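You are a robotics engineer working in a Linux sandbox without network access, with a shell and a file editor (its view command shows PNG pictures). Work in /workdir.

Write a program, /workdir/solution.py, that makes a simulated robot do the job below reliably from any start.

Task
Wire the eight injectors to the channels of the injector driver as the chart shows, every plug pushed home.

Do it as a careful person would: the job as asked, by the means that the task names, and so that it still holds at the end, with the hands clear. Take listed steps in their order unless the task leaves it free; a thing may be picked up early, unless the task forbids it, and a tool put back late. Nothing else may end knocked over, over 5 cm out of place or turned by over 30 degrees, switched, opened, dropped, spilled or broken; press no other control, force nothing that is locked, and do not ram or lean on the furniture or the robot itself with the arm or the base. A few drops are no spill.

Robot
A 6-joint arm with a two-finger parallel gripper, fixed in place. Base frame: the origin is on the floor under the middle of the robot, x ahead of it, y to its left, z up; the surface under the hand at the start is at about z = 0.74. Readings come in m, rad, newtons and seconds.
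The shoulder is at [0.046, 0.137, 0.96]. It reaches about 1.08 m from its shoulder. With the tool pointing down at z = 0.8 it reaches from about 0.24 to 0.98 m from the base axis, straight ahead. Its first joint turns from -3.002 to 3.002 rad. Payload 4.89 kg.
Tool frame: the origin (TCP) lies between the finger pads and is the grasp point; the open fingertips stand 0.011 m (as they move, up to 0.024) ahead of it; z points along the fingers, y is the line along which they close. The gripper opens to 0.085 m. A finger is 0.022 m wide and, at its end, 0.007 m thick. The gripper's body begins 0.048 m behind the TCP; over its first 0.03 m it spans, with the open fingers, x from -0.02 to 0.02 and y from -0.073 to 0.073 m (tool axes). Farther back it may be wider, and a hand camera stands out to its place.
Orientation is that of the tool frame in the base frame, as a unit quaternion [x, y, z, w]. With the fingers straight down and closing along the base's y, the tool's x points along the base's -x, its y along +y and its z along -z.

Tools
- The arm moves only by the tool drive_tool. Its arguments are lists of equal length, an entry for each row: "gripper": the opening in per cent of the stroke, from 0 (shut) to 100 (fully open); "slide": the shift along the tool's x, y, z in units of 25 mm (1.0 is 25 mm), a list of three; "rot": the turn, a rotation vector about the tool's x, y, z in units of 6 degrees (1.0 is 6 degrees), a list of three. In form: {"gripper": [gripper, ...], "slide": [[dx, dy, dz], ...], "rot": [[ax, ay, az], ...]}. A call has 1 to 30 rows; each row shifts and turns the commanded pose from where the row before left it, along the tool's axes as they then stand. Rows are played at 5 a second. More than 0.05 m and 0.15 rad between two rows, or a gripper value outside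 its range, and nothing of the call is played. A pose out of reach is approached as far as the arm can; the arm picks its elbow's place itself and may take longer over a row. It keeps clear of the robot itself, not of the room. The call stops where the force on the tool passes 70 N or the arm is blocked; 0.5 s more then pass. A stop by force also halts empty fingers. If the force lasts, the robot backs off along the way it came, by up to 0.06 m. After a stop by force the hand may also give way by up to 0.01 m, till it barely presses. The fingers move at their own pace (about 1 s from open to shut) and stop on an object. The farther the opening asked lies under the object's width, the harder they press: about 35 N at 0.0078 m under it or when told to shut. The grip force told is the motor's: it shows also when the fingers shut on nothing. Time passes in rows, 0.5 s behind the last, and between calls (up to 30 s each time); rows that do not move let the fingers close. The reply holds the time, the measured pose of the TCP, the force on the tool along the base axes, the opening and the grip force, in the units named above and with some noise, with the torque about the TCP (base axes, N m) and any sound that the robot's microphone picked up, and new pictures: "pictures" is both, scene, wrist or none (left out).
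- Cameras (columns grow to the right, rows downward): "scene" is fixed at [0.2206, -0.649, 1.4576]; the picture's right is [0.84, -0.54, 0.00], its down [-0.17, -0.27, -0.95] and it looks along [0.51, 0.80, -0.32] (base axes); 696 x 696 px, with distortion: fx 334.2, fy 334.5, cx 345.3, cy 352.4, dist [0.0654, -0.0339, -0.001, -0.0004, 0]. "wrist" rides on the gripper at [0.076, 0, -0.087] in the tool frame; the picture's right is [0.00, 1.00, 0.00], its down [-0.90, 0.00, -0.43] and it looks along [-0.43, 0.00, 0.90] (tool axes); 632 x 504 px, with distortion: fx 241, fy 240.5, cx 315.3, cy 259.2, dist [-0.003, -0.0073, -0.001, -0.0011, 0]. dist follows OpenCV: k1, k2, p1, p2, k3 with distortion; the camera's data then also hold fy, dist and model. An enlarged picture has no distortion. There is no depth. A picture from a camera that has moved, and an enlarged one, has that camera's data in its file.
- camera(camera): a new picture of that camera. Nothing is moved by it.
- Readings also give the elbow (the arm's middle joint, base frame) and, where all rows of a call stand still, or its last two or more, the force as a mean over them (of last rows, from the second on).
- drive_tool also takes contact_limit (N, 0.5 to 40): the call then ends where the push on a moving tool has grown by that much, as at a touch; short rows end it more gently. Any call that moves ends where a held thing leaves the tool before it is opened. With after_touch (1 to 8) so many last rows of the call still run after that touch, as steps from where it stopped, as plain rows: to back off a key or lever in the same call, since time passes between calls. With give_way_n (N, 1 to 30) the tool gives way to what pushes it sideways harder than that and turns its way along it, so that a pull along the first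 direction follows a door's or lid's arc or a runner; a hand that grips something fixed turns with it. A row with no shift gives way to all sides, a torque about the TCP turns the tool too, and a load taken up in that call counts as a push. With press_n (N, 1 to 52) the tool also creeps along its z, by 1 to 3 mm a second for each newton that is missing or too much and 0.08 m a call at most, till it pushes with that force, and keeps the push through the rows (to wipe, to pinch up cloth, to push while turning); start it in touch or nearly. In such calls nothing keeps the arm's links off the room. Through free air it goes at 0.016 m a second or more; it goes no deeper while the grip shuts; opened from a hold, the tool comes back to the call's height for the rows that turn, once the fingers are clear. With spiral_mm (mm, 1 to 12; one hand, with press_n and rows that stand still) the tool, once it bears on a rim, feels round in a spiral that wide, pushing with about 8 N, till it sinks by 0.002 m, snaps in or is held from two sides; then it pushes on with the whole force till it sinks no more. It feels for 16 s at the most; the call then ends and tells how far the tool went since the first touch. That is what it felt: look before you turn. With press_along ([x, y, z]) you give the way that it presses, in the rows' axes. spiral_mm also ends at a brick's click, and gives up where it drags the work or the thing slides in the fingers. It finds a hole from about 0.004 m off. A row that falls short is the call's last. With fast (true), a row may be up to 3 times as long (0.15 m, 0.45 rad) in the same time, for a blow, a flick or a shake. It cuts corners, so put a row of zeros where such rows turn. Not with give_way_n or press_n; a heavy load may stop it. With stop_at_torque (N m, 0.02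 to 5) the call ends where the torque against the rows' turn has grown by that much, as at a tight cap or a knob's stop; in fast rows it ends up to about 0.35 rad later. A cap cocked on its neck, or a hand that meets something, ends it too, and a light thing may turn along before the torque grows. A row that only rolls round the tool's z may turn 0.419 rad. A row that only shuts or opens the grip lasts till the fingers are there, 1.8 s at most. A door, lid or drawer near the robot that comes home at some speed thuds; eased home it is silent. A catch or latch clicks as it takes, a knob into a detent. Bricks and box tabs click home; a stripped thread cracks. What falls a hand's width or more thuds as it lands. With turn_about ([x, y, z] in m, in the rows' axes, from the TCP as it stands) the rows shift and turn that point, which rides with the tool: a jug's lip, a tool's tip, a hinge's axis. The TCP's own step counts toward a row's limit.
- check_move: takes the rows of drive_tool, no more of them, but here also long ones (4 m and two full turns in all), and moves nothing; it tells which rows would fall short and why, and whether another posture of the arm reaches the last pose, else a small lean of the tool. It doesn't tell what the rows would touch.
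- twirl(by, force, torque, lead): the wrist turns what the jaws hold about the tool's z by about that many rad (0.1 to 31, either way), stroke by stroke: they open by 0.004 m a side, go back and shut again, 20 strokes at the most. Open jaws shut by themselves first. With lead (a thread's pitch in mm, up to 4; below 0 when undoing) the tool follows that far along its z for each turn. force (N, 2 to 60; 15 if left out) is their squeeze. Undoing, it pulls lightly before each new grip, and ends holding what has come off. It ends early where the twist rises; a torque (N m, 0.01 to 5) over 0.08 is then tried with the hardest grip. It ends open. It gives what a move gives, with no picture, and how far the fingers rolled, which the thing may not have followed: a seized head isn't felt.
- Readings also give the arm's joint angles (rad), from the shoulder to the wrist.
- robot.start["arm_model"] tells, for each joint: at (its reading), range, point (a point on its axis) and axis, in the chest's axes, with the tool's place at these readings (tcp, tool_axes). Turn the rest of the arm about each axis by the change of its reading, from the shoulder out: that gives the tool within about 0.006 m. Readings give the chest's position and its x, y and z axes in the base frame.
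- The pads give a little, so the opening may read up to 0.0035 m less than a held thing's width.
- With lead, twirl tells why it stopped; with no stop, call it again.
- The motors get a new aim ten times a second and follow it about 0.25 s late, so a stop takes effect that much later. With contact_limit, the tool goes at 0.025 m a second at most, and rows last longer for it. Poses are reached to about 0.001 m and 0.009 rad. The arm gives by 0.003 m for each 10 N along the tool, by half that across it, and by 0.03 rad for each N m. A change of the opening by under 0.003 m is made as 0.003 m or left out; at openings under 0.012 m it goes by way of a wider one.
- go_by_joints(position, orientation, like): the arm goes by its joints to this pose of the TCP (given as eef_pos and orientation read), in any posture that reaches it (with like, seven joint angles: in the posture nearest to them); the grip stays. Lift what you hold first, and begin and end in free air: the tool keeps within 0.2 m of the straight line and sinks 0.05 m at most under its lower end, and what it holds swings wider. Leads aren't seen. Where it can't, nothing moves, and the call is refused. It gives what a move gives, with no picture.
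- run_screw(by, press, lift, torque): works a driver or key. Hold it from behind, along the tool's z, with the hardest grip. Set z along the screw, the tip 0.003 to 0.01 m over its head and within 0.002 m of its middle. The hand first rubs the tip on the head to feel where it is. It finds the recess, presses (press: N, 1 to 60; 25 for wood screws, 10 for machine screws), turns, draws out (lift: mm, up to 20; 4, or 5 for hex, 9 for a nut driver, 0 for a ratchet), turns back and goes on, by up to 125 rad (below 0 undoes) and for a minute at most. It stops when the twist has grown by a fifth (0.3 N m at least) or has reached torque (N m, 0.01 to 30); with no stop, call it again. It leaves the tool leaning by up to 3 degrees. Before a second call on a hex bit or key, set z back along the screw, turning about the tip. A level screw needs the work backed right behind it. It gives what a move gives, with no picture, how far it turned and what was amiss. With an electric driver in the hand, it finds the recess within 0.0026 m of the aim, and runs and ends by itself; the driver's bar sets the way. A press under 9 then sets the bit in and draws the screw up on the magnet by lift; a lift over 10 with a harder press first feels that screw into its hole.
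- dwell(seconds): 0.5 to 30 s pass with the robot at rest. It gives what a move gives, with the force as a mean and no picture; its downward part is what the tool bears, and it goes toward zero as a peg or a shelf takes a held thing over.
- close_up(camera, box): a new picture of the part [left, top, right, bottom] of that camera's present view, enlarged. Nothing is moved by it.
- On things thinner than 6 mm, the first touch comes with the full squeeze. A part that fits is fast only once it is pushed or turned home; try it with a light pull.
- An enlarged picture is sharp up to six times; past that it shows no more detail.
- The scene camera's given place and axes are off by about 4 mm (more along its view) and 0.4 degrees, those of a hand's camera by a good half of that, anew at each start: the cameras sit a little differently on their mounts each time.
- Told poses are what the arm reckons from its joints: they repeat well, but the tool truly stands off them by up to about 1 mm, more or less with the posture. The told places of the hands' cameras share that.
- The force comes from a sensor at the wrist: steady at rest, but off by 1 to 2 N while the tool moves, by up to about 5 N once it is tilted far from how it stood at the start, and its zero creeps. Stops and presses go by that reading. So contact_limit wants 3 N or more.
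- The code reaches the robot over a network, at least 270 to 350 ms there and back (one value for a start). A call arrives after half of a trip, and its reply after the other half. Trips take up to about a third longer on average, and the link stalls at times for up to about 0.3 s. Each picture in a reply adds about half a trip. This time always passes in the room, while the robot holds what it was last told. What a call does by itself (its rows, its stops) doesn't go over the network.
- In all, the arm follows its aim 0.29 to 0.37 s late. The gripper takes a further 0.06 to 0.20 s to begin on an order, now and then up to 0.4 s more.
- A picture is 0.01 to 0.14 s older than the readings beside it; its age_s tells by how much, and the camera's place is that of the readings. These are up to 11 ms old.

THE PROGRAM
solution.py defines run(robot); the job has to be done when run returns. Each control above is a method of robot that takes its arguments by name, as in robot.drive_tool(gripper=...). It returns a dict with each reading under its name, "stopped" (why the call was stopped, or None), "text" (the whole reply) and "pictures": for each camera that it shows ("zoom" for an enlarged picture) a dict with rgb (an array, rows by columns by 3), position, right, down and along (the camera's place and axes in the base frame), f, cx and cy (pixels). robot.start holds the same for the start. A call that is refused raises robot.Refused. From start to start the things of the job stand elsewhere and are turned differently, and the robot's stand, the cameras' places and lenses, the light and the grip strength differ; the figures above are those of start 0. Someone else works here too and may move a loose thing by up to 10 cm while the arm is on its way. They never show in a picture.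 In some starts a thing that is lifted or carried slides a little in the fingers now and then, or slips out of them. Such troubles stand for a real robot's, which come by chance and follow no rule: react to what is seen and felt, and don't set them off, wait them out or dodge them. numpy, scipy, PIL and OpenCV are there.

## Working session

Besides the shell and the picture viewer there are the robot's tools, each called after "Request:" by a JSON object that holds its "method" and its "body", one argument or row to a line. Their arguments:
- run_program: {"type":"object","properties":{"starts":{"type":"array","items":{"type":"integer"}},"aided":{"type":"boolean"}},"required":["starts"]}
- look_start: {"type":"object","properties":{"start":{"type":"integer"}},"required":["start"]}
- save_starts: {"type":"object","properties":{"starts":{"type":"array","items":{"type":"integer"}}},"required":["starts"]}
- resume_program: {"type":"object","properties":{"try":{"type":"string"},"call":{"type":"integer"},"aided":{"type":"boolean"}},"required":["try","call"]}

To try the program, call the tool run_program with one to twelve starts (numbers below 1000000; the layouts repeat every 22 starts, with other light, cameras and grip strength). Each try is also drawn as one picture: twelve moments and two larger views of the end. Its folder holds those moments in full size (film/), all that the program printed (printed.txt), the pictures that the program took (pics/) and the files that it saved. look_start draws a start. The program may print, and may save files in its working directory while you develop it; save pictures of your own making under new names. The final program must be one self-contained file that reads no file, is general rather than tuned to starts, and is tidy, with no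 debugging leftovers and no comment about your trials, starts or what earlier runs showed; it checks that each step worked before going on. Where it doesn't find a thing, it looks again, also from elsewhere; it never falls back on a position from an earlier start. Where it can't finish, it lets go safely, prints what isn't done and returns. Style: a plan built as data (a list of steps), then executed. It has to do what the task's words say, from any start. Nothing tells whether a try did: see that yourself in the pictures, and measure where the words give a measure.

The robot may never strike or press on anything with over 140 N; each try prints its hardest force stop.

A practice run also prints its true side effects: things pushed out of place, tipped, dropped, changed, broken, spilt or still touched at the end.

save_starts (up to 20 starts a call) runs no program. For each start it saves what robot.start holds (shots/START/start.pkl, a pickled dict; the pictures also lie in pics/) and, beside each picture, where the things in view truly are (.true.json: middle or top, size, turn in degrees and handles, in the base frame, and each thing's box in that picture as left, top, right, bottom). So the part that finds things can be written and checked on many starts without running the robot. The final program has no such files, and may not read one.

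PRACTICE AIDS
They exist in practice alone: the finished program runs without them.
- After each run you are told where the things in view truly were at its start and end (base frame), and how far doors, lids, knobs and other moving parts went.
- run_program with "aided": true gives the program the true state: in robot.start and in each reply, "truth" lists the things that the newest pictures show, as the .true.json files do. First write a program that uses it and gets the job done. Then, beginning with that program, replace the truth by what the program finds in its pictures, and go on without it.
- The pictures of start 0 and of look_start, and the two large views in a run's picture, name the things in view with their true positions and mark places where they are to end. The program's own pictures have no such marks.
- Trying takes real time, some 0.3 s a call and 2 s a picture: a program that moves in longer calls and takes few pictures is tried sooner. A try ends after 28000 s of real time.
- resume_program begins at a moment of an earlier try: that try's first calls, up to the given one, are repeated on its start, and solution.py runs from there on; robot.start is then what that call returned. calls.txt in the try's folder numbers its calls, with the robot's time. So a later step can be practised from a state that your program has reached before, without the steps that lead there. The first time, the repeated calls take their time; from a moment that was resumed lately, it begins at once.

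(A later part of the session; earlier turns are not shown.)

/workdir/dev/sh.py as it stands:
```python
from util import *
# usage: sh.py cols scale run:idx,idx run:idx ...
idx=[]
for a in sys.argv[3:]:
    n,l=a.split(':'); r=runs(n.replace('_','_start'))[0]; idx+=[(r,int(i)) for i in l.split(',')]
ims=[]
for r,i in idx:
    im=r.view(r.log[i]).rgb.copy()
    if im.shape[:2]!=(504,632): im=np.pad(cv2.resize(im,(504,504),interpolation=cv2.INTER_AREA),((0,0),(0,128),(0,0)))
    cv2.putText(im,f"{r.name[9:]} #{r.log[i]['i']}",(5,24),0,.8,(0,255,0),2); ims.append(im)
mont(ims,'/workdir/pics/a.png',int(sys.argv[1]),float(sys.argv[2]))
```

Request:
{"method": "run_program", "body": {
  "starts": [170,171,172,173,174,175,177,179,180,182,186,191]
}}

```text
start 170: the program ran to its end; ended at 1014 s after 461 calls; force stops 0; side effects: none; picture: runs/043_start170/film.png
truly, at the start (base frame, m): red injector lead middle [0.365, 0.341, 0.743]; red pin plug middle [0.398, 0.232, 0.746], turned -153.0 degrees; red flat plug middle [0.434, 0.254, 0.746], turned -153.0 degrees; blue injector lead middle [0.307, 0.387, 0.744]; blue pin plug middle [0.385, 0.306, 0.747], turned -124.0 degrees; blue flat plug middle [0.407, 0.339, 0.747], turned -128.0 degrees; yellow injector lead middle [0.384, 0.491, 0.743]; yellow pin plug middle [0.452, 0.399, 0.746], turned -133.0 degrees; yellow flat plug middle [0.478, 0.432, 0.746], turned -133.0 degrees; green injector lead middle [0.585, 0.616, 0.743]; green pin plug middle [0.6, 0.503, 0.746], turned -162.0 degrees; green flat plug middle [0.639, 0.519, 0.746], turned -162.0 degrees; white injector lead middle [0.812, -0.157, 0.744]; white pin plug middle [0.723, -0.083, 0.746], turned 43.0 degrees;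 white flat plug middle [0.751, -0.069, 0.747], turned 46.0 degrees; orange injector lead middle [0.817, -0.088, 0.743]
truly, at the end (base frame, m): red injector lead middle [0.591, 0.137, 0.839]; red pin plug middle [0.547, 0.235, 0.77], turned -45.0 degrees; red flat plug middle [0.739, 0.166, 0.886], turned -45.0 degrees; blue injector lead middle [0.552, 0.172, 0.844]; blue pin plug middle [0.58, 0.202, 0.77], turned -45.0 degrees; blue flat plug middle [0.609, 0.296, 0.886], turned -45.0 degrees; yellow injector lead middle [0.488, 0.226, 0.852]; yellow pin plug middle [0.515, 0.267, 0.77], turned -45.0 degrees; yellow flat plug middle [0.576, 0.329, 0.886], turned -45.0 degrees; green injector lead middle [0.427, 0.292, 0.829]; green pin plug middle [0.482, 0.3, 0.77], turned -45.0 degrees; green flat plug middle [0.544, 0.361, 0.886], turned -45.0 degrees; white injector lead middle [0.578, 0.139, 0.841]; white pin plug middle [0.612, 0.17, 0.77], turned -45.0 degrees; white flat plug middle [0.641, 0.264, 0.886], turned -45.0 degrees; orange injector lead middle [0.597, 0.115, 0.843]
All eight injectors are wired as the chart shows.
snaps; 16; pops; 0; thuds; 0

start 171: the program ran to its end; ended at 975 s after 456 calls; force stops 0; side effects: none; picture: runs/043_start171/film.png
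truly, at the start (base frame, m): red injector lead middle [0.2, 0.499, 0.743]; red pin plug middle [0.261, 0.404, 0.746], turned -137.0 degrees; red flat plug middle [0.29, 0.435, 0.746], turned -137.0 degrees; blue injector lead middle [0.315, 0.457, 0.743]; blue pin plug middle [0.365, 0.356, 0.746], turned -143.0 degrees; blue flat plug middle [0.397, 0.383, 0.746], turned -143.0 degrees; yellow injector lead middle [0.331, 0.628, 0.743]; yellow pin plug middle [0.404, 0.541, 0.746], turned -130.0 degrees; yellow flat plug middle [0.428, 0.575, 0.746], turned -130.0 degrees; green injector lead middle [0.416, 0.67, 0.743]; green pin plug middle [0.477, 0.574, 0.746], turned -137.0 degrees; green flat plug middle [0.506, 0.605, 0.746], turned -137.0 degrees; white injector lead middle [0.679, -0.035, 0.743]; white pin plug middle [0.621, 0.063, 0.746], turned 20.0 degrees; white flat plug middle [0.661, 0.074, 0.746], turned 20.0 degrees; orange injector lead middle [0.729, 0.114, 0.743]
truly, at the end (base frame, m): red injector lead middle [0.518, 0.276, 0.843]; red pin plug middle [0.544, 0.308, 0.77], turned -45.0 degrees; red flat plug middle [0.573, 0.402, 0.886], turned -45.0 degrees; blue injector lead middle [0.556, 0.243, 0.84]; blue pin plug middle [0.512, 0.341, 0.77], turned -45.0 degrees; blue flat plug middle [0.703, 0.272, 0.886], turned -45.0 degrees; yellow injector lead middle [0.451, 0.332, 0.852]; yellow pin plug middle [0.479, 0.373, 0.77], turned -45.0 degrees; yellow flat plug middle [0.541, 0.435, 0.886], turned -45.0 degrees; green injector lead middle [0.391, 0.398, 0.829]; green pin plug middle [0.447, 0.406, 0.77], turned -45.0 degrees; green flat plug middle [0.508, 0.468, 0.886], turned -45.0 degrees; white injector lead middle [0.551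, 0.241, 0.84]; white pin plug middle [0.577, 0.276, 0.77], turned -45.0 degrees; white flat plug middle [0.606, 0.37, 0.886], turned -44.0 degrees; orange injector lead middle [0.563, 0.22, 0.846]
All eight injectors are wired as the chart shows.
snaps; 16; pops; 0; thuds; 0

start 172: the program ran to its end; ended at 959 s after 455 calls; force stops 0; side effects: none; picture: runs/043_start172/film.png
truly, at the start (base frame, m): red injector lead middle [0.325, 0.379, 0.743]; red pin plug middle [0.384, 0.285, 0.746], turned -141.0 degrees; red flat plug middle [0.415, 0.314, 0.746], turned -141.0 degrees; blue injector lead middle [0.252, 0.495, 0.743]; blue pin plug middle [0.341, 0.423, 0.746], turned -118.0 degrees; blue flat plug middle [0.358, 0.462, 0.746], turned -118.0 degrees; yellow injector lead middle [0.348, 0.544, 0.743]; yellow pin plug middle [0.427, 0.463, 0.746], turned -125.0 degrees; yellow flat plug middle [0.449, 0.499, 0.746], turned -125.0 degrees; green injector lead middle [0.411, 0.605, 0.743]; green pin plug middle [0.486, 0.519, 0.746], turned -128.0 degrees; green flat plug middle [0.509, 0.554, 0.746], turned -128.0 degrees; white injector lead middle [0.7, -0.105, 0.743]; white pin plug middle [0.645, -0.005, 0.746], turned 18.0 degrees; white flat plug middle [0.686, 0.005, 0.746], turned 18.0 degrees; orange injector lead middle [0.838, -0.018, 0.743]
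truly, at the end (base frame, m): red injector lead middle [0.518, 0.216, 0.847]; red pin plug middle [0.544, 0.238, 0.77], turned -45.0 degrees; red flat plug middle [0.574, 0.331, 0.886], turned -45.0 degrees; blue injector lead middle [0.556, 0.173, 0.84]; blue pin plug middle [0.512, 0.27, 0.77], turned -45.0 degrees; blue flat plug middle [0.704, 0.201, 0.886], turned -45.0 degrees; yellow injector lead middle [0.454, 0.26, 0.852]; yellow pin plug middle [0.479, 0.303, 0.77], turned -45.0 degrees; yellow flat plug middle [0.541, 0.364, 0.886], turned -45.0 degrees; green injector lead middle [0.397, 0.316, 0.844]; green pin plug middle [0.447, 0.335, 0.77], turned -45.0 degrees; green flat plug middle [0.509, 0.397, 0.886], turned -45.0 degrees; white injector lead middle [0.545, 0.173, 0.842]; white pin plug middle [0.577, 0.205, 0.77], turned -45.0 degrees; white flat plug middle [0.606, 0.299, 0.886], turned -45.0 degrees; orange injector lead middle [0.562, 0.15, 0.846]
All eight injectors are wired as the chart shows.
snaps; 16; pops; 0; thuds; 0

start 173: the program ran to its end; ended at 989 s after 453 calls; force stops 0; side effects: none; picture: runs/043_start173/film.png
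truly, at the start (base frame, m): red injector lead middle [0.345, 0.596, 0.743]; red pin plug middle [0.368, 0.483, 0.746], turned -160.0 degrees; red flat plug middle [0.404, 0.506, 0.746], turned -155.0 degrees; blue injector lead middle [0.447, 0.524, 0.743]; blue pin plug middle [0.457, 0.418, 0.746], turned -161.0 degrees; blue flat plug middle [0.496, 0.434, 0.746], turned -161.0 degrees; yellow injector lead middle [0.38, 0.695, 0.743]; yellow pin plug middle [0.438, 0.596, 0.746], turned -142.0 degrees; yellow flat plug middle [0.459, 0.621, 0.746], turned -139.0 degrees; green injector lead middle [0.453, 0.788, 0.743]; green pin plug middle [0.513, 0.691, 0.746], turned -138.0 degrees; green flat plug middle [0.542, 0.722, 0.746], turned -138.0 degrees; white injector lead middle [0.727, 0.014, 0.743]; white pin plug middle [0.643, 0.089, 0.746], turned 37.0 degrees; white flat plug middle [0.678, 0.113, 0.746], turned 37.0 degrees; orange injector lead middle [0.811, 0.085, 0.743]
truly, at the end (base frame, m): red injector lead middle [0.586, 0.366, 0.848]; red pin plug middle [0.615, 0.379, 0.77], turned -45.0 degrees; red flat plug middle [0.644, 0.473, 0.886], turned -45.0 degrees; blue injector lead middle [0.626, 0.316, 0.835]; blue pin plug middle [0.583, 0.411, 0.77], turned -45.0 degrees; blue flat plug middle [0.774, 0.343, 0.886], turned -45.0 degrees; yellow injector lead middle [0.526, 0.401, 0.852]; yellow pin plug middle [0.55, 0.444, 0.77], turned -45.0 degrees; yellow flat plug middle [0.612, 0.506, 0.886], turned -45.0 degrees; green injector lead middle [0.464, 0.463, 0.831]; green pin plug middle [0.518, 0.477, 0.77], turned -45.0 degrees; green flat plug middle [0.579, 0.538, 0.886], turned -45.0 degrees; white injector lead middle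 [0.635, 0.291, 0.846]; white pin plug middle [0.68, 0.314, 0.77], turned -45.0 degrees; white flat plug middle [0.709, 0.408, 0.886], turned -45.0 degrees; orange injector lead middle [0.624, 0.314, 0.846]
All eight injectors are wired as the chart shows.
snaps; 16; pops; 0; thuds; 0

start 174: the program ran to its end; ended at 1063 s after 522 calls; force stops 0; side effects: none; picture: runs/043_start174/film.png
truly, at the start (base frame, m): red injector lead middle [0.318, 0.557, 0.744]; red pin plug middle [0.322, 0.444, 0.746], turned -167.0 degrees; red flat plug middle [0.363, 0.455, 0.746], turned -167.0 degrees; blue injector lead middle [0.285, 0.594, 0.744]; blue pin plug middle [0.385, 0.524, 0.747], turned -118.0 degrees; blue flat plug middle [0.385, 0.572, 0.747], turned -121.0 degrees; yellow injector lead middle [0.377, 0.668, 0.743]; yellow pin plug middle [0.447, 0.578, 0.746], turned -132.0 degrees; yellow flat plug middle [0.472, 0.612, 0.746], turned -132.0 degrees; green injector lead middle [0.509, 0.77, 0.743]; green pin plug middle [0.543, 0.661, 0.746], turned -152.0 degrees; green flat plug middle [0.578, 0.684, 0.746], turned -152.0 degrees; white injector lead middle [0.759, 0.131, 0.743]; white pin plug middle [0.661, 0.189, 0.746], turned 49.0 degrees; white flat plug middle [0.691, 0.218, 0.746], turned 49.0 degrees; orange injector lead middle [0.854, 0.026, 0.743]
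truly, at the end (base frame, m): red injector lead middle [0.43, 0.45, 0.814]; red pin plug middle [0.482, 0.441, 0.77], turned -81.0 degrees; red flat plug middle [0.544, 0.503, 0.886], turned -45.0 degrees; blue injector lead middle [0.48, 0.371, 0.846]; blue pin plug middle [0.515, 0.409, 0.77], turned -45.0 degrees; blue flat plug middle [0.576, 0.47, 0.886], turned -45.0 degrees; yellow injector lead middle [0.556, 0.309, 0.832]; yellow pin plug middle [0.58, 0.344, 0.77], turned -45.0 degrees; yellow flat plug middle [0.609, 0.438, 0.886], turned -45.0 degrees; green injector lead middle [0.592, 0.273, 0.834]; green pin plug middle [0.547, 0.376, 0.77], turned -45.0 degrees; green flat plug middle [0.739, 0.308, 0.886], turned -45.0 degrees; white injector lead middle [0.604, 0.252, 0.845]; white pin plug middle [0.645, 0.279, 0.77], turned -45.0 degrees; white flat plug middle [0.674, 0.372, 0.886], turned -43.0 degrees; orange injector lead middle [0.588, 0.277, 0.839]
All eight injectors are wired as the chart shows.
snaps; 16; pops; 0; thuds; 0

start 175: the program ran to its end; ended at 971 s after 464 calls; force stops 0; side effects: none; picture: runs/043_start175/film.png
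truly, at the start (base frame, m): red injector lead middle [0.33, 0.345, 0.743]; red pin plug middle [0.34, 0.232, 0.746], turned -165.0 degrees; red flat plug middle [0.379, 0.246, 0.746], turned -165.0 degrees; blue injector lead middle [0.379, 0.416, 0.743]; blue pin plug middle [0.432, 0.316, 0.746], turned -142.0 degrees; blue flat plug middle [0.463, 0.344, 0.746], turned -142.0 degrees; yellow injector lead middle [0.421, 0.493, 0.743]; yellow pin plug middle [0.478, 0.395, 0.746], turned -139.0 degrees; yellow flat plug middle [0.508, 0.425, 0.746], turned -139.0 degrees; green injector lead middle [0.457, 0.571, 0.743]; green pin plug middle [0.532, 0.485, 0.746], turned -128.0 degrees; green flat plug middle [0.556, 0.52, 0.746], turned -128.0 degrees; white injector lead middle [0.802, -0.15, 0.743]; white pin plug middle [0.727, -0.065, 0.746], turned 31.0 degrees; white flat plug middle [0.764, -0.046, 0.746], turned 31.0 degrees; orange injector lead middle [0.884, -0.107, 0.743]
truly, at the end (base frame, m): red injector lead middle [0.578, 0.14, 0.857]; red pin plug middle [0.615, 0.167, 0.77], turned -45.0 degrees; red flat plug middle [0.644, 0.261, 0.886], turned -44.0 degrees; blue injector lead middle [0.626, 0.101, 0.838]; blue pin plug middle [0.583, 0.199, 0.77], turned -45.0 degrees; blue flat plug middle [0.774, 0.131, 0.886], turned -45.0 degrees; yellow injector lead middle [0.528, 0.187, 0.847]; yellow pin plug middle [0.55, 0.232, 0.77], turned -45.0 degrees; yellow flat plug middle [0.612, 0.293, 0.886], turned -45.0 degrees; green injector lead middle [0.469, 0.243, 0.845]; green pin plug middle [0.517, 0.264, 0.77], turned -45.0 degrees; green flat plug middle [0.579, 0.326, 0.886], turned -45.0 degrees; white injector lead middle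 [0.611, 0.105, 0.842]; white pin plug middle [0.648, 0.134, 0.77], turned -45.0 degrees; white flat plug middle [0.677, 0.228, 0.886], turned -45.0 degrees; orange injector lead middle [0.632, 0.081, 0.846]
All eight injectors are wired as the chart shows.
snaps; 16; pops; 0; thuds; 0

start 177: the program ran to its end; ended at 1086 s after 526 calls; force stops 0; side effects: none; picture: runs/043_start177/film.png
truly, at the start (base frame, m): red injector lead middle [0.274, 0.429, 0.743]; red pin plug middle [0.331, 0.331, 0.746], turned -139.0 degrees; red flat plug middle [0.361, 0.361, 0.746], turned -139.0 degrees; blue injector lead middle [0.255, 0.585, 0.743]; blue pin plug middle [0.338, 0.507, 0.746], turned -123.0 degrees; blue flat plug middle [0.358, 0.544, 0.746], turned -123.0 degrees; yellow injector lead middle [0.324, 0.681, 0.744]; yellow pin plug middle [0.379, 0.58, 0.746], turned -142.0 degrees; yellow flat plug middle [0.408, 0.611, 0.746], turned -141.0 degrees; green injector lead middle [0.374, 0.708, 0.744]; green pin plug middle [0.457, 0.633, 0.746], turned -124.0 degrees; green flat plug middle [0.477, 0.665, 0.746], turned -122.0 degrees; white injector lead middle [0.673, 0.021, 0.743]; white pin plug middle [0.595, 0.104, 0.746], turned 33.0 degrees; white flat plug middle [0.632, 0.124, 0.746], turned 33.0 degrees; orange injector lead middle [0.767, 0.059, 0.743]
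truly, at the end (base frame, m): red injector lead middle [0.475, 0.315, 0.857]; red pin plug middle [0.509, 0.344, 0.77], turned -45.0 degrees; red flat plug middle [0.538, 0.438, 0.886], turned -45.0 degrees; blue injector lead middle [0.521, 0.276, 0.836]; blue pin plug middle [0.477, 0.376, 0.77], turned -45.0 degrees; blue flat plug middle [0.668, 0.307, 0.887], turned -45.0 degrees; yellow injector lead middle [0.357, 0.431, 0.833]; yellow pin plug middle [0.411, 0.441, 0.77], turned -45.0 degrees; yellow flat plug middle [0.473, 0.503, 0.886], turned -45.0 degrees; green injector lead middle [0.418, 0.366, 0.849]; green pin plug middle [0.444, 0.409, 0.77], turned -45.0 degrees; green flat plug middle [0.506, 0.47, 0.886], turned -45.0 degrees; white injector lead middle [0.512, 0.278, 0.842]; white pin plug middle [0.542, 0.311, 0.77], turned -45.0 degrees; white flat plug middle [0.57, 0.404, 0.886], turned -44.0 degrees; orange injector lead middle [0.531, 0.255, 0.846]
All eight injectors are wired as the chart shows.
snaps; 16; pops; 0; thuds; 0

start 179: the program ran to its end; ended at 1167 s after 580 calls; force stops 0; side effects: none; picture: runs/043_start179/film.png
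truly, at the start (base frame, m): red injector lead middle [0.366, 0.379, 0.744]; red pin plug middle [0.449, 0.298, 0.746], turned -103.0 degrees; red flat plug middle [0.455, 0.34, 0.746], turned -103.0 degrees; blue injector lead middle [0.28, 0.456, 0.743]; blue pin plug middle [0.342, 0.36, 0.746], turned -137.0 degrees; blue flat plug middle [0.37, 0.391, 0.746], turned -137.0 degrees; yellow injector lead middle [0.389, 0.623, 0.743]; yellow pin plug middle [0.432, 0.518, 0.746], turned -147.0 degrees; yellow flat plug middle [0.466, 0.544, 0.746], turned -147.0 degrees; green injector lead middle [0.482, 0.71, 0.743]; green pin plug middle [0.498, 0.598, 0.746], turned -161.0 degrees; green flat plug middle [0.537, 0.614, 0.746], turned -161.0 degrees; white injector lead middle [0.686, -0.046, 0.743]; white pin plug middle [0.617, 0.045, 0.746], turned 26.0 degrees; white flat plug middle [0.656, 0.061, 0.746], turned 26.0 degrees; orange injector lead middle [0.835, -0.052, 0.743]
truly, at the end (base frame, m): red injector lead middle [0.539, 0.252, 0.81]; red pin plug middle [0.58, 0.273, 0.77], turned -45.0 degrees; red flat plug middle [0.609, 0.367, 0.886], turned -44.0 degrees; blue injector lead middle [0.588, 0.21, 0.843]; blue pin plug middle [0.547, 0.305, 0.77], turned -45.0 degrees; blue flat plug middle [0.739, 0.237, 0.886], turned -45.0 degrees; yellow injector lead middle [0.484, 0.297, 0.847]; yellow pin plug middle [0.515, 0.338, 0.77], turned -45.0 degrees; yellow flat plug middle [0.576, 0.399, 0.886], turned -45.0 degrees; green injector lead middle [0.428, 0.361, 0.83]; green pin plug middle [0.482, 0.37, 0.77], turned -45.0 degrees; green flat plug middle [0.544, 0.432, 0.886], turned -45.0 degrees; white injector lead middle [0.593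, 0.205, 0.84]; white pin plug middle [0.612, 0.24, 0.77], turned -45.0 degrees; white flat plug middle [0.641, 0.334, 0.886], turned -45.0 degrees; orange injector lead middle [0.596, 0.186, 0.845]
All eight injectors are wired as the chart shows.
snaps; 16; pops; 0; thuds; 0; inje E p48: the fingers do not get at the white flat plug

start 180: the program ran to its end; ended at 1582 s after 739 calls; force stops 0; side effects: none; picture: runs/043_start180/film.png
truly, at the start (base frame, m): red injector lead middle [0.253, 0.358, 0.743]; red pin plug middle [0.356, 0.312, 0.746], turned -103.0 degrees; red flat plug middle [0.363, 0.353, 0.746], turned -104.0 degrees; blue injector lead middle [0.312, 0.543, 0.743]; blue pin plug middle [0.383, 0.454, 0.746], turned -131.0 degrees; blue flat plug middle [0.408, 0.488, 0.746], turned -131.0 degrees; yellow injector lead middle [0.347, 0.631, 0.743]; yellow pin plug middle [0.417, 0.544, 0.746], turned -133.0 degrees; yellow flat plug middle [0.436, 0.567, 0.746], turned -135.0 degrees; green injector lead middle [0.376, 0.696, 0.743]; green pin plug middle [0.468, 0.631, 0.746], turned -116.0 degrees; green flat plug middle [0.483, 0.667, 0.746], turned -115.0 degrees; white injector lead middle [0.817, -0.019, 0.744]; white pin plug middle [0.704, 0.003, 0.746], turned 70.0 degrees; white flat plug middle [0.724, 0.036, 0.746], turned 70.0 degrees; orange injector lead middle [0.708, 0.031, 0.747]
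truly, at the end (base frame, m): red injector lead middle [0.509, 0.298, 0.848]; red pin plug middle [0.544, 0.308, 0.77], turned -45.0 degrees; red flat plug middle [0.573, 0.402, 0.886], turned -45.0 degrees; blue injector lead middle [0.557, 0.24, 0.832]; blue pin plug middle [0.512, 0.341, 0.77], turned -45.0 degrees; blue flat plug middle [0.703, 0.272, 0.886], turned -45.0 degrees; yellow injector lead middle [0.452, 0.33, 0.848]; yellow pin plug middle [0.479, 0.373, 0.77], turned -45.0 degrees; yellow flat plug middle [0.541, 0.435, 0.886], turned -45.0 degrees; green injector lead middle [0.392, 0.396, 0.83]; green pin plug middle [0.447, 0.406, 0.77], turned -45.0 degrees; green flat plug middle [0.508, 0.468, 0.886], turned -45.0 degrees; white injector lead middle [0.629, 0.15, 0.834]; white pin plug middle [0.675, 0.178, 0.77], turned 124.0 degrees; white flat plug middle [0.736, 0.24, 0.886], turned -45.0 degrees; orange injector lead middle [0.554, 0.24, 0.835]
All eight injectors are wired as the chart shows.
snaps; 17; pops; 1; thuds; 0; inje H p136: the white flat plug has dropped from its socket; inje H p178: the white pin plug did not click

start 182: the program ran to its end; ended at 977 s after 466 calls; force stops 0; side effects: none; picture: runs/043_start182/film.png
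truly, at the start (base frame, m): red injector lead middle [0.226, 0.431, 0.743]; red pin plug middle [0.335, 0.399, 0.746], turned -96.0 degrees; red flat plug middle [0.336, 0.441, 0.746], turned -96.0 degrees; blue injector lead middle [0.272, 0.666, 0.743]; blue pin plug middle [0.339, 0.574, 0.746], turned -133.0 degrees; blue flat plug middle [0.366, 0.607, 0.746], turned -133.0 degrees; yellow injector lead middle [0.359, 0.7, 0.743]; yellow pin plug middle [0.426, 0.608, 0.746], turned -133.0 degrees; yellow flat plug middle [0.453, 0.641, 0.746], turned -133.0 degrees; green injector lead middle [0.413, 0.795, 0.743]; green pin plug middle [0.476, 0.701, 0.746], turned -135.0 degrees; green flat plug middle [0.504, 0.732, 0.746], turned -135.0 degrees; white injector lead middle [0.693, 0.16, 0.743]; white pin plug middle [0.604, 0.213, 0.746], turned 67.0 degrees; white flat plug middle [0.623, 0.25, 0.746], turned 66.0 degrees; orange injector lead middle [0.795, 0.15, 0.743]
truly, at the end (base frame, m): red injector lead middle [0.52, 0.345, 0.835]; red pin plug middle [0.544, 0.379, 0.77], turned -45.0 degrees; red flat plug middle [0.574, 0.473, 0.886], turned -45.0 degrees; blue injector lead middle [0.554, 0.311, 0.834]; blue pin plug middle [0.512, 0.411, 0.77], turned -45.0 degrees; blue flat plug middle [0.703, 0.343, 0.886], turned -45.0 degrees; yellow injector lead middle [0.449, 0.404, 0.852]; yellow pin plug middle [0.479, 0.444, 0.77], turned -45.0 degrees; yellow flat plug middle [0.541, 0.506, 0.886], turned -45.0 degrees; green injector lead middle [0.394, 0.462, 0.832]; green pin plug middle [0.447, 0.477, 0.77], turned -45.0 degrees; green flat plug middle [0.508, 0.538, 0.886], turned -45.0 degrees; white injector lead middle [0.543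, 0.333, 0.824]; white pin plug middle [0.609, 0.314, 0.77], turned -45.0 degrees; white flat plug middle [0.639, 0.408, 0.886], turned -45.0 degrees; orange injector lead middle [0.557, 0.311, 0.836]
All eight injectors are wired as the chart shows.
snaps; 16; pops; 0; thuds; 0

start 186: the program ran to its end; ended at 972 s after 466 calls; force stops 0; side effects: none; picture: runs/043_start186/film.png
truly, at the start (base frame, m): red injector lead middle [0.555, -0.06, 0.744]; red pin plug middle [0.46, -0.109, 0.746], turned 116.0 degrees; red flat plug middle [0.481, -0.145, 0.746], turned 116.0 degrees; blue injector lead middle [0.582, 0.035, 0.743]; blue pin plug middle [0.494, -0.036, 0.746], turned 140.0 degrees; blue flat plug middle [0.528, -0.061, 0.746], turned 140.0 degrees; yellow injector lead middle [0.733, -0.02, 0.743]; yellow pin plug middle [0.68, -0.121, 0.746], turned 163.0 degrees; yellow flat plug middle [0.721, -0.13, 0.746], turned 163.0 degrees; green injector lead middle [0.746, -0.253, 0.743]; green pin plug middle [0.712, -0.361, 0.746], turned 173.0 degrees; green flat plug middle [0.754, -0.363, 0.746], turned 173.0 degrees; white injector lead middle [0.173, -0.413, 0.743]; white pin plug middle [0.209, -0.306, 0.746], turned -29.0 degrees; white flat plug middle [0.244, -0.329, 0.746], turned -29.0 degrees; orange injector lead middle [0.15, -0.524, 0.743]
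truly, at the end (base frame, m): red injector lead middle [0.414, -0.238, 0.843]; red pin plug middle [0.45, -0.262, 0.77], turned -135.0 degrees; red flat plug middle [0.544, -0.291, 0.886], turned -134.0 degrees; blue injector lead middle [0.383, -0.273, 0.838]; blue pin plug middle [0.482, -0.229, 0.77], turned -135.0 degrees; blue flat plug middle [0.414, -0.421, 0.886], turned -135.0 degrees; yellow injector lead middle [0.472, -0.172, 0.852]; yellow pin plug middle [0.515, -0.197, 0.77], turned -135.0 degrees; yellow flat plug middle [0.576, -0.258, 0.886], turned -135.0 degrees; green injector lead middle [0.539, -0.109, 0.83]; green pin plug middle [0.547, -0.164, 0.77], turned -135.0 degrees; green flat plug middle [0.609, -0.225, 0.886], turned -135.0 degrees; white injector lead middle [0.384, -0.264, 0.842]; white pin plug middle [0.417, -0.294, 0.77], turned -135.0 degrees; white flat plug middle [0.511, -0.323, 0.886], turned -134.0 degrees; orange injector lead middle [0.361, -0.282, 0.846]
All eight injectors are wired as the chart shows.
snaps; 16; pops; 0; thuds; 0

start 191: the program ran to its end; ended at 1112 s after 532 calls; force stops 0; side effects: none; picture: runs/043_start191/film.png
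truly, at the start (base frame, m): red injector lead middle [0.107, 0.617, 0.743]; red pin plug middle [0.103, 0.504, 0.746], turned -170.0 degrees; red flat plug middle [0.144, 0.513, 0.746], turned -172.0 degrees; blue injector lead middle [0.071, 0.631, 0.745]; blue pin plug middle [0.169, 0.575, 0.747], turned -109.0 degrees; blue flat plug middle [0.181, 0.614, 0.747], turned -110.0 degrees; yellow injector lead middle [0.123, 0.752, 0.743]; yellow pin plug middle [0.196, 0.665, 0.746], turned -129.0 degrees; yellow flat plug middle [0.22, 0.7, 0.746], turned -129.0 degrees; green injector lead middle [0.198, 0.821, 0.743]; green pin plug middle [0.273, 0.735, 0.746], turned -128.0 degrees; green flat plug middle [0.297, 0.77, 0.746], turned -128.0 degrees; white injector lead middle [0.549, 0.129, 0.745]; white pin plug middle [0.434, 0.124, 0.747], turned 86.0 degrees; white flat plug middle [0.445, 0.164, 0.747], turned 80.0 degrees; orange injector lead middle [0.531, 0.14, 0.744]
truly, at the end (base frame, m): red injector lead middle [0.346, 0.379, 0.827]; red pin plug middle [0.3, 0.482, 0.77], turned -45.0 degrees; red flat plug middle [0.491, 0.414, 0.886], turned -45.0 degrees; blue injector lead middle [0.289, 0.446, 0.845]; blue pin plug middle [0.332, 0.45, 0.77], turned -45.0 degrees; blue flat plug middle [0.361, 0.544, 0.886], turned -45.0 degrees; yellow injector lead middle [0.243, 0.472, 0.852]; yellow pin plug middle [0.267, 0.515, 0.77], turned -45.0 degrees; yellow flat plug middle [0.329, 0.576, 0.886], turned -45.0 degrees; green injector lead middle [0.184, 0.529, 0.844]; green pin plug middle [0.235, 0.547, 0.77], turned -45.0 degrees; green flat plug middle [0.296, 0.609, 0.886], turned -45.0 degrees; white injector lead middle [0.408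, 0.316, 0.833]; white pin plug middle [0.43, 0.352, 0.77], turned -45.0 degrees; white flat plug middle [0.459, 0.446, 0.886], turned -45.0 degrees; orange injector lead middle [0.437, 0.268, 0.84]
All eight injectors are wired as the chart shows.
snaps; 16; pops; 0; thuds; 0
```

```bash
cd /workdir; cp -r src src_v43; for d in runs/043_*; do echo -n "$d: "; grep -h " gap " $d/trace.txt | awk '{printf "%s%s ", substr($(NF-1),1,1), $NF}'; echo; grep -h "mv comb\|mv climb" $d/trace.txt | grep "stopped\|fell" | cut -c1-110; done; cd dev; python3 sh.py 4 0.6 $(for k in 170 171 172 173 174 175 177 179 180 182 186 191; do echo 043_$k:-2; done)
```

```text
runs/043_start170: p0.0 f-0.6 p0.0 f-0.8 p-0.2 f-1.0 p-0.4 f0.4 p-0.4 f-0.6 p-0.4 f-0.4 p-0.4 f-0.8 p0.0 f-0.8 
runs/043_start171: p-0.2 f-0.8 p0.2 f-0.6 p0.0 f-0.6 p-0.4 f-0.4 p0.2 f-2.0 p-0.2 f-0.2 p-0.8 f-0.4 p-0.2 f-0.4 
runs/043_start172: p-0.6 f-0.6 p-0.2 f-0.2 p-0.4 f-1.0 p-0.8 f-1.2 p0.4 f-0.6 p-0.4 f-0.6 p-0.4 f-1.0 p-0.8 f-0.6 
runs/043_start173: p-0.4 f-0.2 p0.0 f-0.2 p-0.4 f0.0 p-0.4 f-0.2 p-0.6 f0.0 p-0.4 f0.0 p-0.6 f-0.6 p-0.4 f-0.4 
runs/043_start174: p-0.4 f-0.4 p-0.6 f-0.2 p-0.4 f-0.2 p-0.2 f0.0 p0.0 f-1.8 p-0.8 f0.0 p-0.2 f-0.6 p-0.8 f-0.4 
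 908.1 c457 p168    mv comb [-60, 261, 42] 0 F [-0.6, -0.6, 2.8] w 12.9 stopped in row 2: the force on the too
runs/043_start175: p-0.4 f-0.4 p-0.2 f-0.6 p-0.6 f-0.8 p-0.2 f-0.2 p-0.4 f0.2 p-0.2 f-0.4 p0.4 f-0.6 p0.0 f-0.6 
runs/043_start177: p0.0 f-0.4 p-0.2 f0.2 p-0.4 f0.2 p-0.2 f-2.0 p0.0 f-0.2 p-0.2 f-0.2 p-0.2 f-0.4 p0.2 f-1.2 
runs/043_start179: p0.2 f0.0 p0.8 f-0.2 p-0.2 f0.0 p-0.4 f0.0 p0.0 f0.0 p0.0 f0.4 p0.0 f-1.2 p-0.2 f-0.8 
runs/043_start180: p-0.4 f-0.6 p-0.4 f-1.0 p0.0 f-0.4 p0.2 f-0.4 p0.2 p-0.4 f-0.6 p0.2 f-0.8 p-0.6 f-0.6 p-0.4 f-0.4 
runs/043_start182: p-0.2 f-0.2 p0.0 f-0.2 p0.0 f-0.4 p-0.8 f-0.6 p-0.2 f0.8 p-0.2 f-0.6 p-0.2 f-0.6 p-0.6 f-0.4 
runs/043_start186: p0.0 f-0.8 p0.2 f-0.6 p-0.6 f-0.4 p-0.4 f-0.4 p0.4 f1.8 p-0.4 f0.0 p-0.4 f-0.6 p-0.4 f-1.2 
runs/043_start191: p-0.6 f-0.8 p0.0 f-0.4 p-0.6 f-0.4 p0.0 f-1.0 p-0.2 f-0.6 p-0.8 f-0.4 p-0.2 f-0.8 p0.0 f-0.8 
```

```bash
cd /workdir && ls -la pics/a.png && ls -d src_v43
```

```text
-rw-r--r-- 1 agent agent 2174272 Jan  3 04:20 pics/a.png
src_v43
```

View /workdir/pics/a.png

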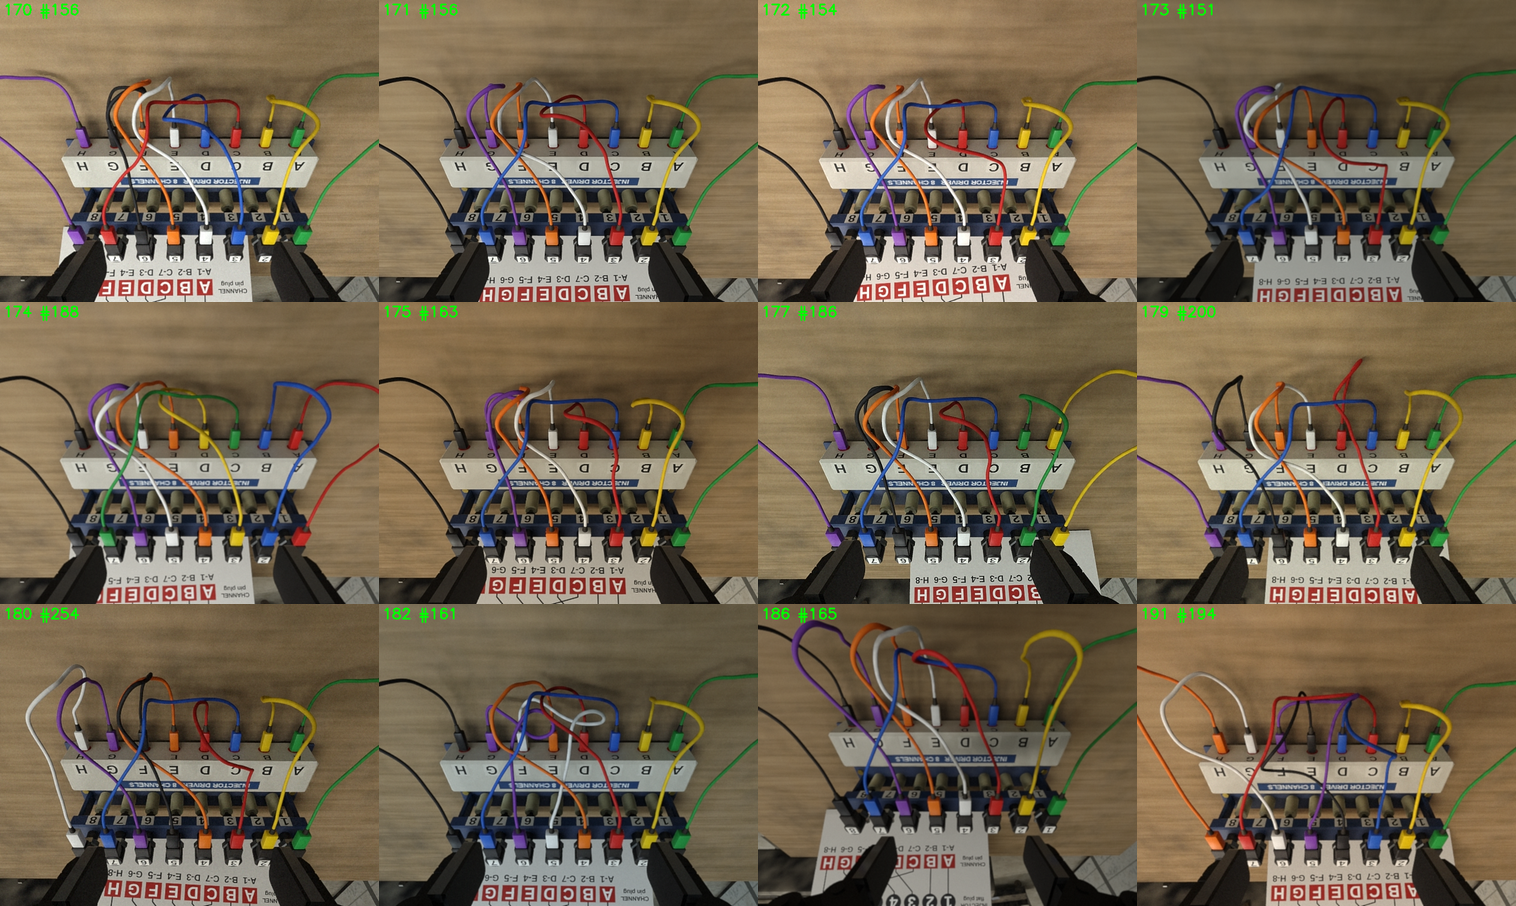

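```bash
cd /workdir && grep -n -B9 "gap flat 1.8" runs/043_start186/trace.txt | cut -c1-150; echo; awk '/STEP plug_channel H/{f=1} /STEP comb C/{f=0} f' runs/043_start180/trace.txt | grep -v "lane\|mv hoist_and_lay" | cut -c1-135 | head -120
```

```text
212- 534.6 c280 p108    mv climb [-60, -301, 210] 0 F [0.2, 0.6, 0.1] w 17.3 
213- 537.4 c281 p108    mv bring_to_injector [48, -161, 169] 0 F [0.1, -0.2, 0.8] w 16.8 
214- 537.4 c282 p109   socket flat [-0.7 -0.  -0.2] 0.51
215- 537.4 c282 p109   held flat [ 18.1   0.  -25.2] tip [ 0.7  0.2 -0.7] [ 0.   0.8 -0.1] 0.78
216- 540.3 c283 p109    adv -13.0 [-12.8   0.3  -0.1] [ 0.  -1.2  0.4] 16.8
217- 542.3 c284 p109    adv -5.0 [-6.5  0.1 -0.3] [-3.9 -0.1  0.2] 16.8
218- 544.1 c285 p109    adv -2.0 [-5.1  0.1 -0.3] [-9.1 -1.4  1.5] 16.8
219- 546.2 c286 p109    adv 7.0 [-0.3  0.1 -1.2] [-20.5  -1.6   1.9] 16.8 heard: snap
220- 548.0 c287 p109    adv 0.7 [-0.4  0.1 -0.2] [-1.6 -1.3  0.7] 16.8
221: 551.0 c290 p110   gap flat 1.8

 563.3 c299 p120 STEP plug_channel H
 565.9 c302 p122   saw white pin plug  [-100, -322, 6] 165 0.92 
 565.9 c303 p123   saw white flat plug EDGE [-79, -289, 8] 147 0.92 
 565.9 c304 p124   trace white [inf inf] touches
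 565.9 c304 p124  chose white pin plug hoist
 577.6 c308 p126   saw white pin plug  [-99, -323, 6] 165 0.93 
 584.3 c311 p126   grip white pin plug True [-94, -324, 29] 165 12.8
 592.7 c313 p126    mv climb [-91, -325, 210] 165 F [0.5, -0.4, 0.1] w 12.8 
 616.7 c318 p126    mv bring_to_channel [-49, -161, 51] 0 F [-0.1, -0.8, 0.7] w 12.8 
 616.7 c319 p127   socket pin [ 0.1 -0.4  0.1] 0.95
 616.7 c319 p127   held pin [ 17.6   0.  -24.3] tip [-0.6 -0.1  0.7] [0.4 1.4 0.4] 0.85
 619.3 c320 p127    adv -19.0 [-19.5  -0.7  -0.7] [-0.4 -0.8  0.5] 12.8
 621.3 c321 p127    adv -11.0 [-12.2  -0.3   0.2] [-4.9  1.4  3.8] 12.8
 622.9 c322 p127    adv -8.0 [-9.8 -0.3  0.2] [-6.4  1.3  4.6] 13.3
 625.1 c323 p127    adv 7.0 [-0.8 -0.1 -0.9] [-22.6   0.1   3.5] 12.8 heard: snap
 626.9 c324 p127    adv 0.2 [-0.8 -0.2  0.1] [-4.5 -1.3  1.1] 12.8
 629.7 c327 p128   gap pin 0.2
 629.7 c327 p128 STEP plug_injector H
 642.6 c328 p128    mv climb [-41, -300, 210] 0 F [-0.6, -0.5, 0.0] w 22.0 
 644.4 c331 p130   saw white flat plug  [-102, -460, 6] -90 0.85 
 644.4 c332 p131   saw white flat plug EDGE [-62, -198, 8] 103 0.09 
 644.4 c333 p132   saw white flat plug EDGE [-53, -159, 8] -130 0.1 
 644.4 c334 p133   saw white flat plug  [-107, -376, 6] 99 0.07 
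 653.2 c338 p135   saw white flat plug  [-102, -460, 6] -86 0.74 
 660.0 c341 p135   grip white flat plug True [-103, -455, 29] -86 16.8
 661.4 c342 p135    mv bring_to_injector [-104, -451, 65] -86 F [0.2, -0.6, 0.9] w 16.8 
 674.4 c343 p135    mv climb [-61, -300, 210] 0 F [-0.1, -0.1, 0.0] w 17.1 
 677.2 c344 p135    mv bring_to_injector [48, -161, 169] 0 F [-0.0, -0.8, 1.5] w 17.1 
 677.2 c345 p136   socket flat [-0.6 -0.3  0.1] 0.7
 677.2 c345 p136   held flat [ 17.9   0.  -25.1] tip [ 3.2 -0.1  0.5] [ 0.4 -0.8  1.3] 0.67
 679.9 c346 p136    adv -13.0 [-12.9   0.2  -0.4] [-0.5 -0.8  0.9] 17.1
 681.9 c347 p136    adv -5.0 [-5.  -0.4 -0. ] [-1.9 -0.7  0.9] 17.1
 683.7 c348 p136    adv -2.0 [-5.  -0.4  0.1] [-9.6 -1.5  2.2] 17.1
 685.7 c349 p136    adv 7.0 [-4.5 -0.3 -0.7] [-34.1   2.4   5.8] 17.1
 687.3 c350 p136    adv 5.7 [-4.4 -0.9 -2. ] [-30.7   0.4   3.6] 17.1
 688.9 c351 p136    adv 9.0 [-2.5 -1.1 -1.2] [-34.1  -0.1   4.4] 17.1
 690.7 c352 p136    adv 13.5 [ 1.7 -1.2  0.4] [-34.8   1.3   8. ] 16.8
 692.7 c353 p136    adv 2.7 [ 0.8 -0.9  3.3] [-9.1  0.2  8.4] 16.8
 694.7 c354 p136    mv regrip [67, -161, 172] 0 F [-0.7, -0.6, 1.1] w 26.1 
 696.7 c355 p136    adv -7.0 [-7.  -0.3  0.4] [ 0.3 -1.   1.2] 26.1
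 698.5 c356 p136    mv regrip [39, -161, 164] 0 F [0.5, -1.1, 1.2] w 0.0 
 698.5 c356 p136 SETBACK the white flat plug has dropped from its socket
 701.9 c359 p137 STEP plug_injector H
 703.8 c360 p137    mv draw_out [61, -161, 204] 0 F [-0.5, -0.8, 1.2] w 26.1 
 712.2 c365 p137   grip white flat plug False [63, -161, 189] 0 26.1
 714.8 c368 p139   saw white flat plug  [-16, -214, 6] -33 0.93 
 714.8 c369 p140   saw white flat plug  [-81, -175, 6] -135 0.16 
 714.8 c370 p141   saw white flat plug  [-144, -178, 6] -176 0.07 
 714.8 c371 p142   saw white flat plug  [-47, -152, 6] -167 0.09 
 722.3 c375 p144   saw white flat plug  [-15, -216, 6] -21 0.66 
 724.6 c377 p145   saw white flat plug  [-13, -217, 6] -29 0.6 
 731.3 c380 p145   grip white flat plug True [-24, -211, 31] -30 19.1
 735.7 c382 p145    mv draw_in [-93, -241, 60] 0 F [-0.0, -1.1, 1.1] w 18.8 
 736.9 c383 p145    mv lay_down [-93, -241, 60] 0 F [0.1, -1.3, 1.1] w 18.8 
 739.2 c384 p145    mv lay_down [-90, -241, 36] 0 F [0.2, -0.4, 2.2] w 18.8 stopped in row 1: the force on the tool changed by as much 
 751.3 c387 p145    mv climb [-94, -301, 210] 0 F [-0.1, -0.4, 0.8] w 36.8 
 752.8 c390 p147   saw white flat plug  [-31, -277, 6] -37 0.88 
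 752.8 c391 p148   saw white flat plug  [-144, -190, 6] 140 0.31 
 752.8 c392 p149   saw white flat plug EDGE [-137, -199, 8] -37 0.29 
 752.8 c393 p150   saw white flat plug  [-48, -152, 6] -172 0.09 
 760.2 c397 p152   saw white flat plug EDGE [-31, -279, 8] -31 0.72 
 767.0 c400 p152   grip white flat plug True [-36, -275, 29] -31 13.3
 771.0 c402 p152    mv draw_in [-92, -241, 59] 0 F [0.2, -1.3, 1.1] w 13.3 
 772.2 c403 p152    mv lay_down [-93, -241, 59] 0 F [-0.2, -1.3, 1.2] w 13.3 
 774.2 c404 p152    mv lay_down [-91, -241, 34] 0 F [-0.2, -0.5, 1.6] w 13.3 
 786.3 c407 p152    mv climb [-94, -301, 211] 0 F [0.6, -1.2, 0.7] w 30.7 
 790.5 c410 p153    mv draw_out [-60, -301, 68] 0 F [0.3, -1.1, 1.5] w 21.5 
 801.2 c413 p153   grip white pin plug True [-21, -161, 48] 0 13.3
 804.4 c414 p153    mv draw_out [-49, -161, 48] 0 F [0.8, -0.6, 1.1] w 13.3 heard: pop 
 805.7 c415 p153    mv unplug [-60, -161, 66] 0 F [0.5, -1.1, 1.4] w 13.3 
 818.0 c416 p153    mv climb [-60, -300, 210] 0 F [0.2, -0.4, 0.8] w 12.8 
 841.6 c421 p153    mv lay_down [-93, -241, 59] 0 F [0.2, -1.2, 1.2] w 12.8 
 843.5 c422 p153    mv lay_down [-90, -241, 34] 0 F [-0.1, -1.3, 1.7] w 12.8 
 855.7 c425 p153    mv climb [-93, -300, 209] 0 F [-0.2, -1.1, 0.6] w 30.7 
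 857.7 c428 p155   saw white pin plug  [-59, -239, 6] 104 0.64 
 857.7 c429 p156   saw white flat plug EDGE [-54, -277, 8] -81 0.1 
 857.7 c430 p157   saw white pin plug  [-152, -355, 6] -131 0.07 
 857.7 c431 p158   saw white flat plug  [-145, -398, 6] -71 0.07 
 857.7 c432 p159   saw blue pin plug  [109, -203, 6] 6 0.0 
 857.7 c433 p160   saw blue pin plug  [41, -198, 6] 4 0.0 
 857.7 c434 p161   saw yellow pin plug  [107, -196, 10] -178 0.05 TILT12
 864.8 c437 p163   saw yellow pin plug  [109, -197, 6] 8 0.0 
 864.8 c438 p164   saw yellow flat plug EDGE [29, -198, 8] 26 0.0 
 864.8 c439 p165   saw blue pin plug  [110, -204, 6] 15 0.0 
 864.8 c440 p166   saw blue flat plug  [41, -200, 6] 0 0.0 
 864.8 c441 p167   saw white flat plug  [223, -175, 6] 175 0.0 
 864.8 c442 p168   saw white flat plug EDGE [330, -191, 8] -15 0.19 
 864.8 c443 p169   saw white flat plug  [221, -116, 6] 82 0.16 
 873.1 c446 p171   saw white pin plug  [-58, -231, 6] 119 0.39 
 873.1 c447 p172   saw white flat plug  [-102, -515, 6] -64 0.93 
 873.1 c448 p173   saw white flat plug  [-49, -309, 6] -99 0.07 
 873.1 c449 p174   saw blue pin plug  [41, -202, 6] 1 0.0 
 873.1 c449 p174  chose white pin plug hoist
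 883.5 c453 p176   saw white pin plug  [-59, -240, 10] 93 0.38 TILT-12
 885.8 c455 p177   saw white pin plug  [-58, -238, 6] 100 0.45 
 893.0 c458 p177   grip white pin plug True [-57, -243, 29] 100 12.8
 903.3 c460 p177    mv climb [-56, -300, 210] 100 F [0.4, -0.6, 0.2] w 12.8 
 921.0 c464 p177    mv bring_to_channel [-48, -161, 52] 0 F [-0.0, -1.1, 1.3] w 12.8 
 921.0 c465 p178   socket pin [ 0.3 -0.1 -0. ] 0.93
 921.0 c465 p178   held pin [ 18.    0.  -24.6] tip [3.  0.2 7.1] [-0.  -1.5 -0.6] 0.69
 923.5 c466 p178    adv -19.0 [-18.7  -0.   -0.5] [ 0.1 -1.   1.3] 12.8
 925.6 c467 p178    adv -11.0 [-11.   -0.5  -0.3] [-0.1 -0.8  1. ] 12.8
 927.3 c468 p178    adv -8.0 [-8.3 -0.1 -0.2] [-0.4 -1.   0.6] 12.8
 929.5 c469 p178    adv 7.0 [-2.8 -0.2  0.7] [-30.3  -0.1   8.2] 12.8
 931.1 c470 p178    adv 7.5 [-0.8 -0.3 -0.5] [-26.2  -0.2   5.6] 12.8
 932.9 c471 p178    adv 12.6 [ 7.8 -0.1 -0.2] [-12.9  -0.3   4.3] 12.8
 934.7 c472 p178    adv 8.8 [ 8.  -0.5 -0. ] [-3.8 -0.9  2.7] 12.8
 936.2 c473 p178    mv regrip [-14, -162, 47] 0 F [-0.5, -0.9, 1.4] w 22.0 
 938.4 c474 p178    adv -7.0 [-6.9  0.  -0. ] [ 0.3 -0.9  1. ] 22.0
 940.2 c475 p178    mv regrip [-50, -161, 47] 0 F [0.3, -0.9, 1.0] w 6.4 
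 942.4 c476 p178    adv 7.0 [ 0.8 -2.3  3.6] [-21.7  -2.   11.3] 6.1
 944.1 c477 p178    adv 10.2 [ 5.4 -1.3  4. ] [-19.2  -1.4  13.3] 2.9
 946.0 c478 p178    adv 6.4 [ 4.  -1.4  6.2] [-10.   -0.5  14.3] 2.9
 949.0 c479 p178    mv regrip [-39, -163, 55] 0 F [0.1, -1.2, 0.6] w 22.0 
 950.8 c480 p178    adv -7.0 [-6.9  0.5  0.8] [ 0.4 -0.8  0.8] 22.0
 952.6 c481 p178    mv regrip [-23, -160, 49] 0 F [-1.0, 1.2, 2.9] w 18.3 
 952.6 c481 p178 SETBACK the white pin plug did not click
 955.3 c483 p179    mv lay_down [-92, -241, 59] 0 F [0.6, -0.2, 0.7] w 15.7 
 957.5 c484 p179    mv lay_down [-90, -240, 38] 0 F [-0.0, -1.0, 1.4] w 13.3 stopped in row 1: the force on the tool changed by as much
 960.5 c486 p179 STEP plug_injector H
```

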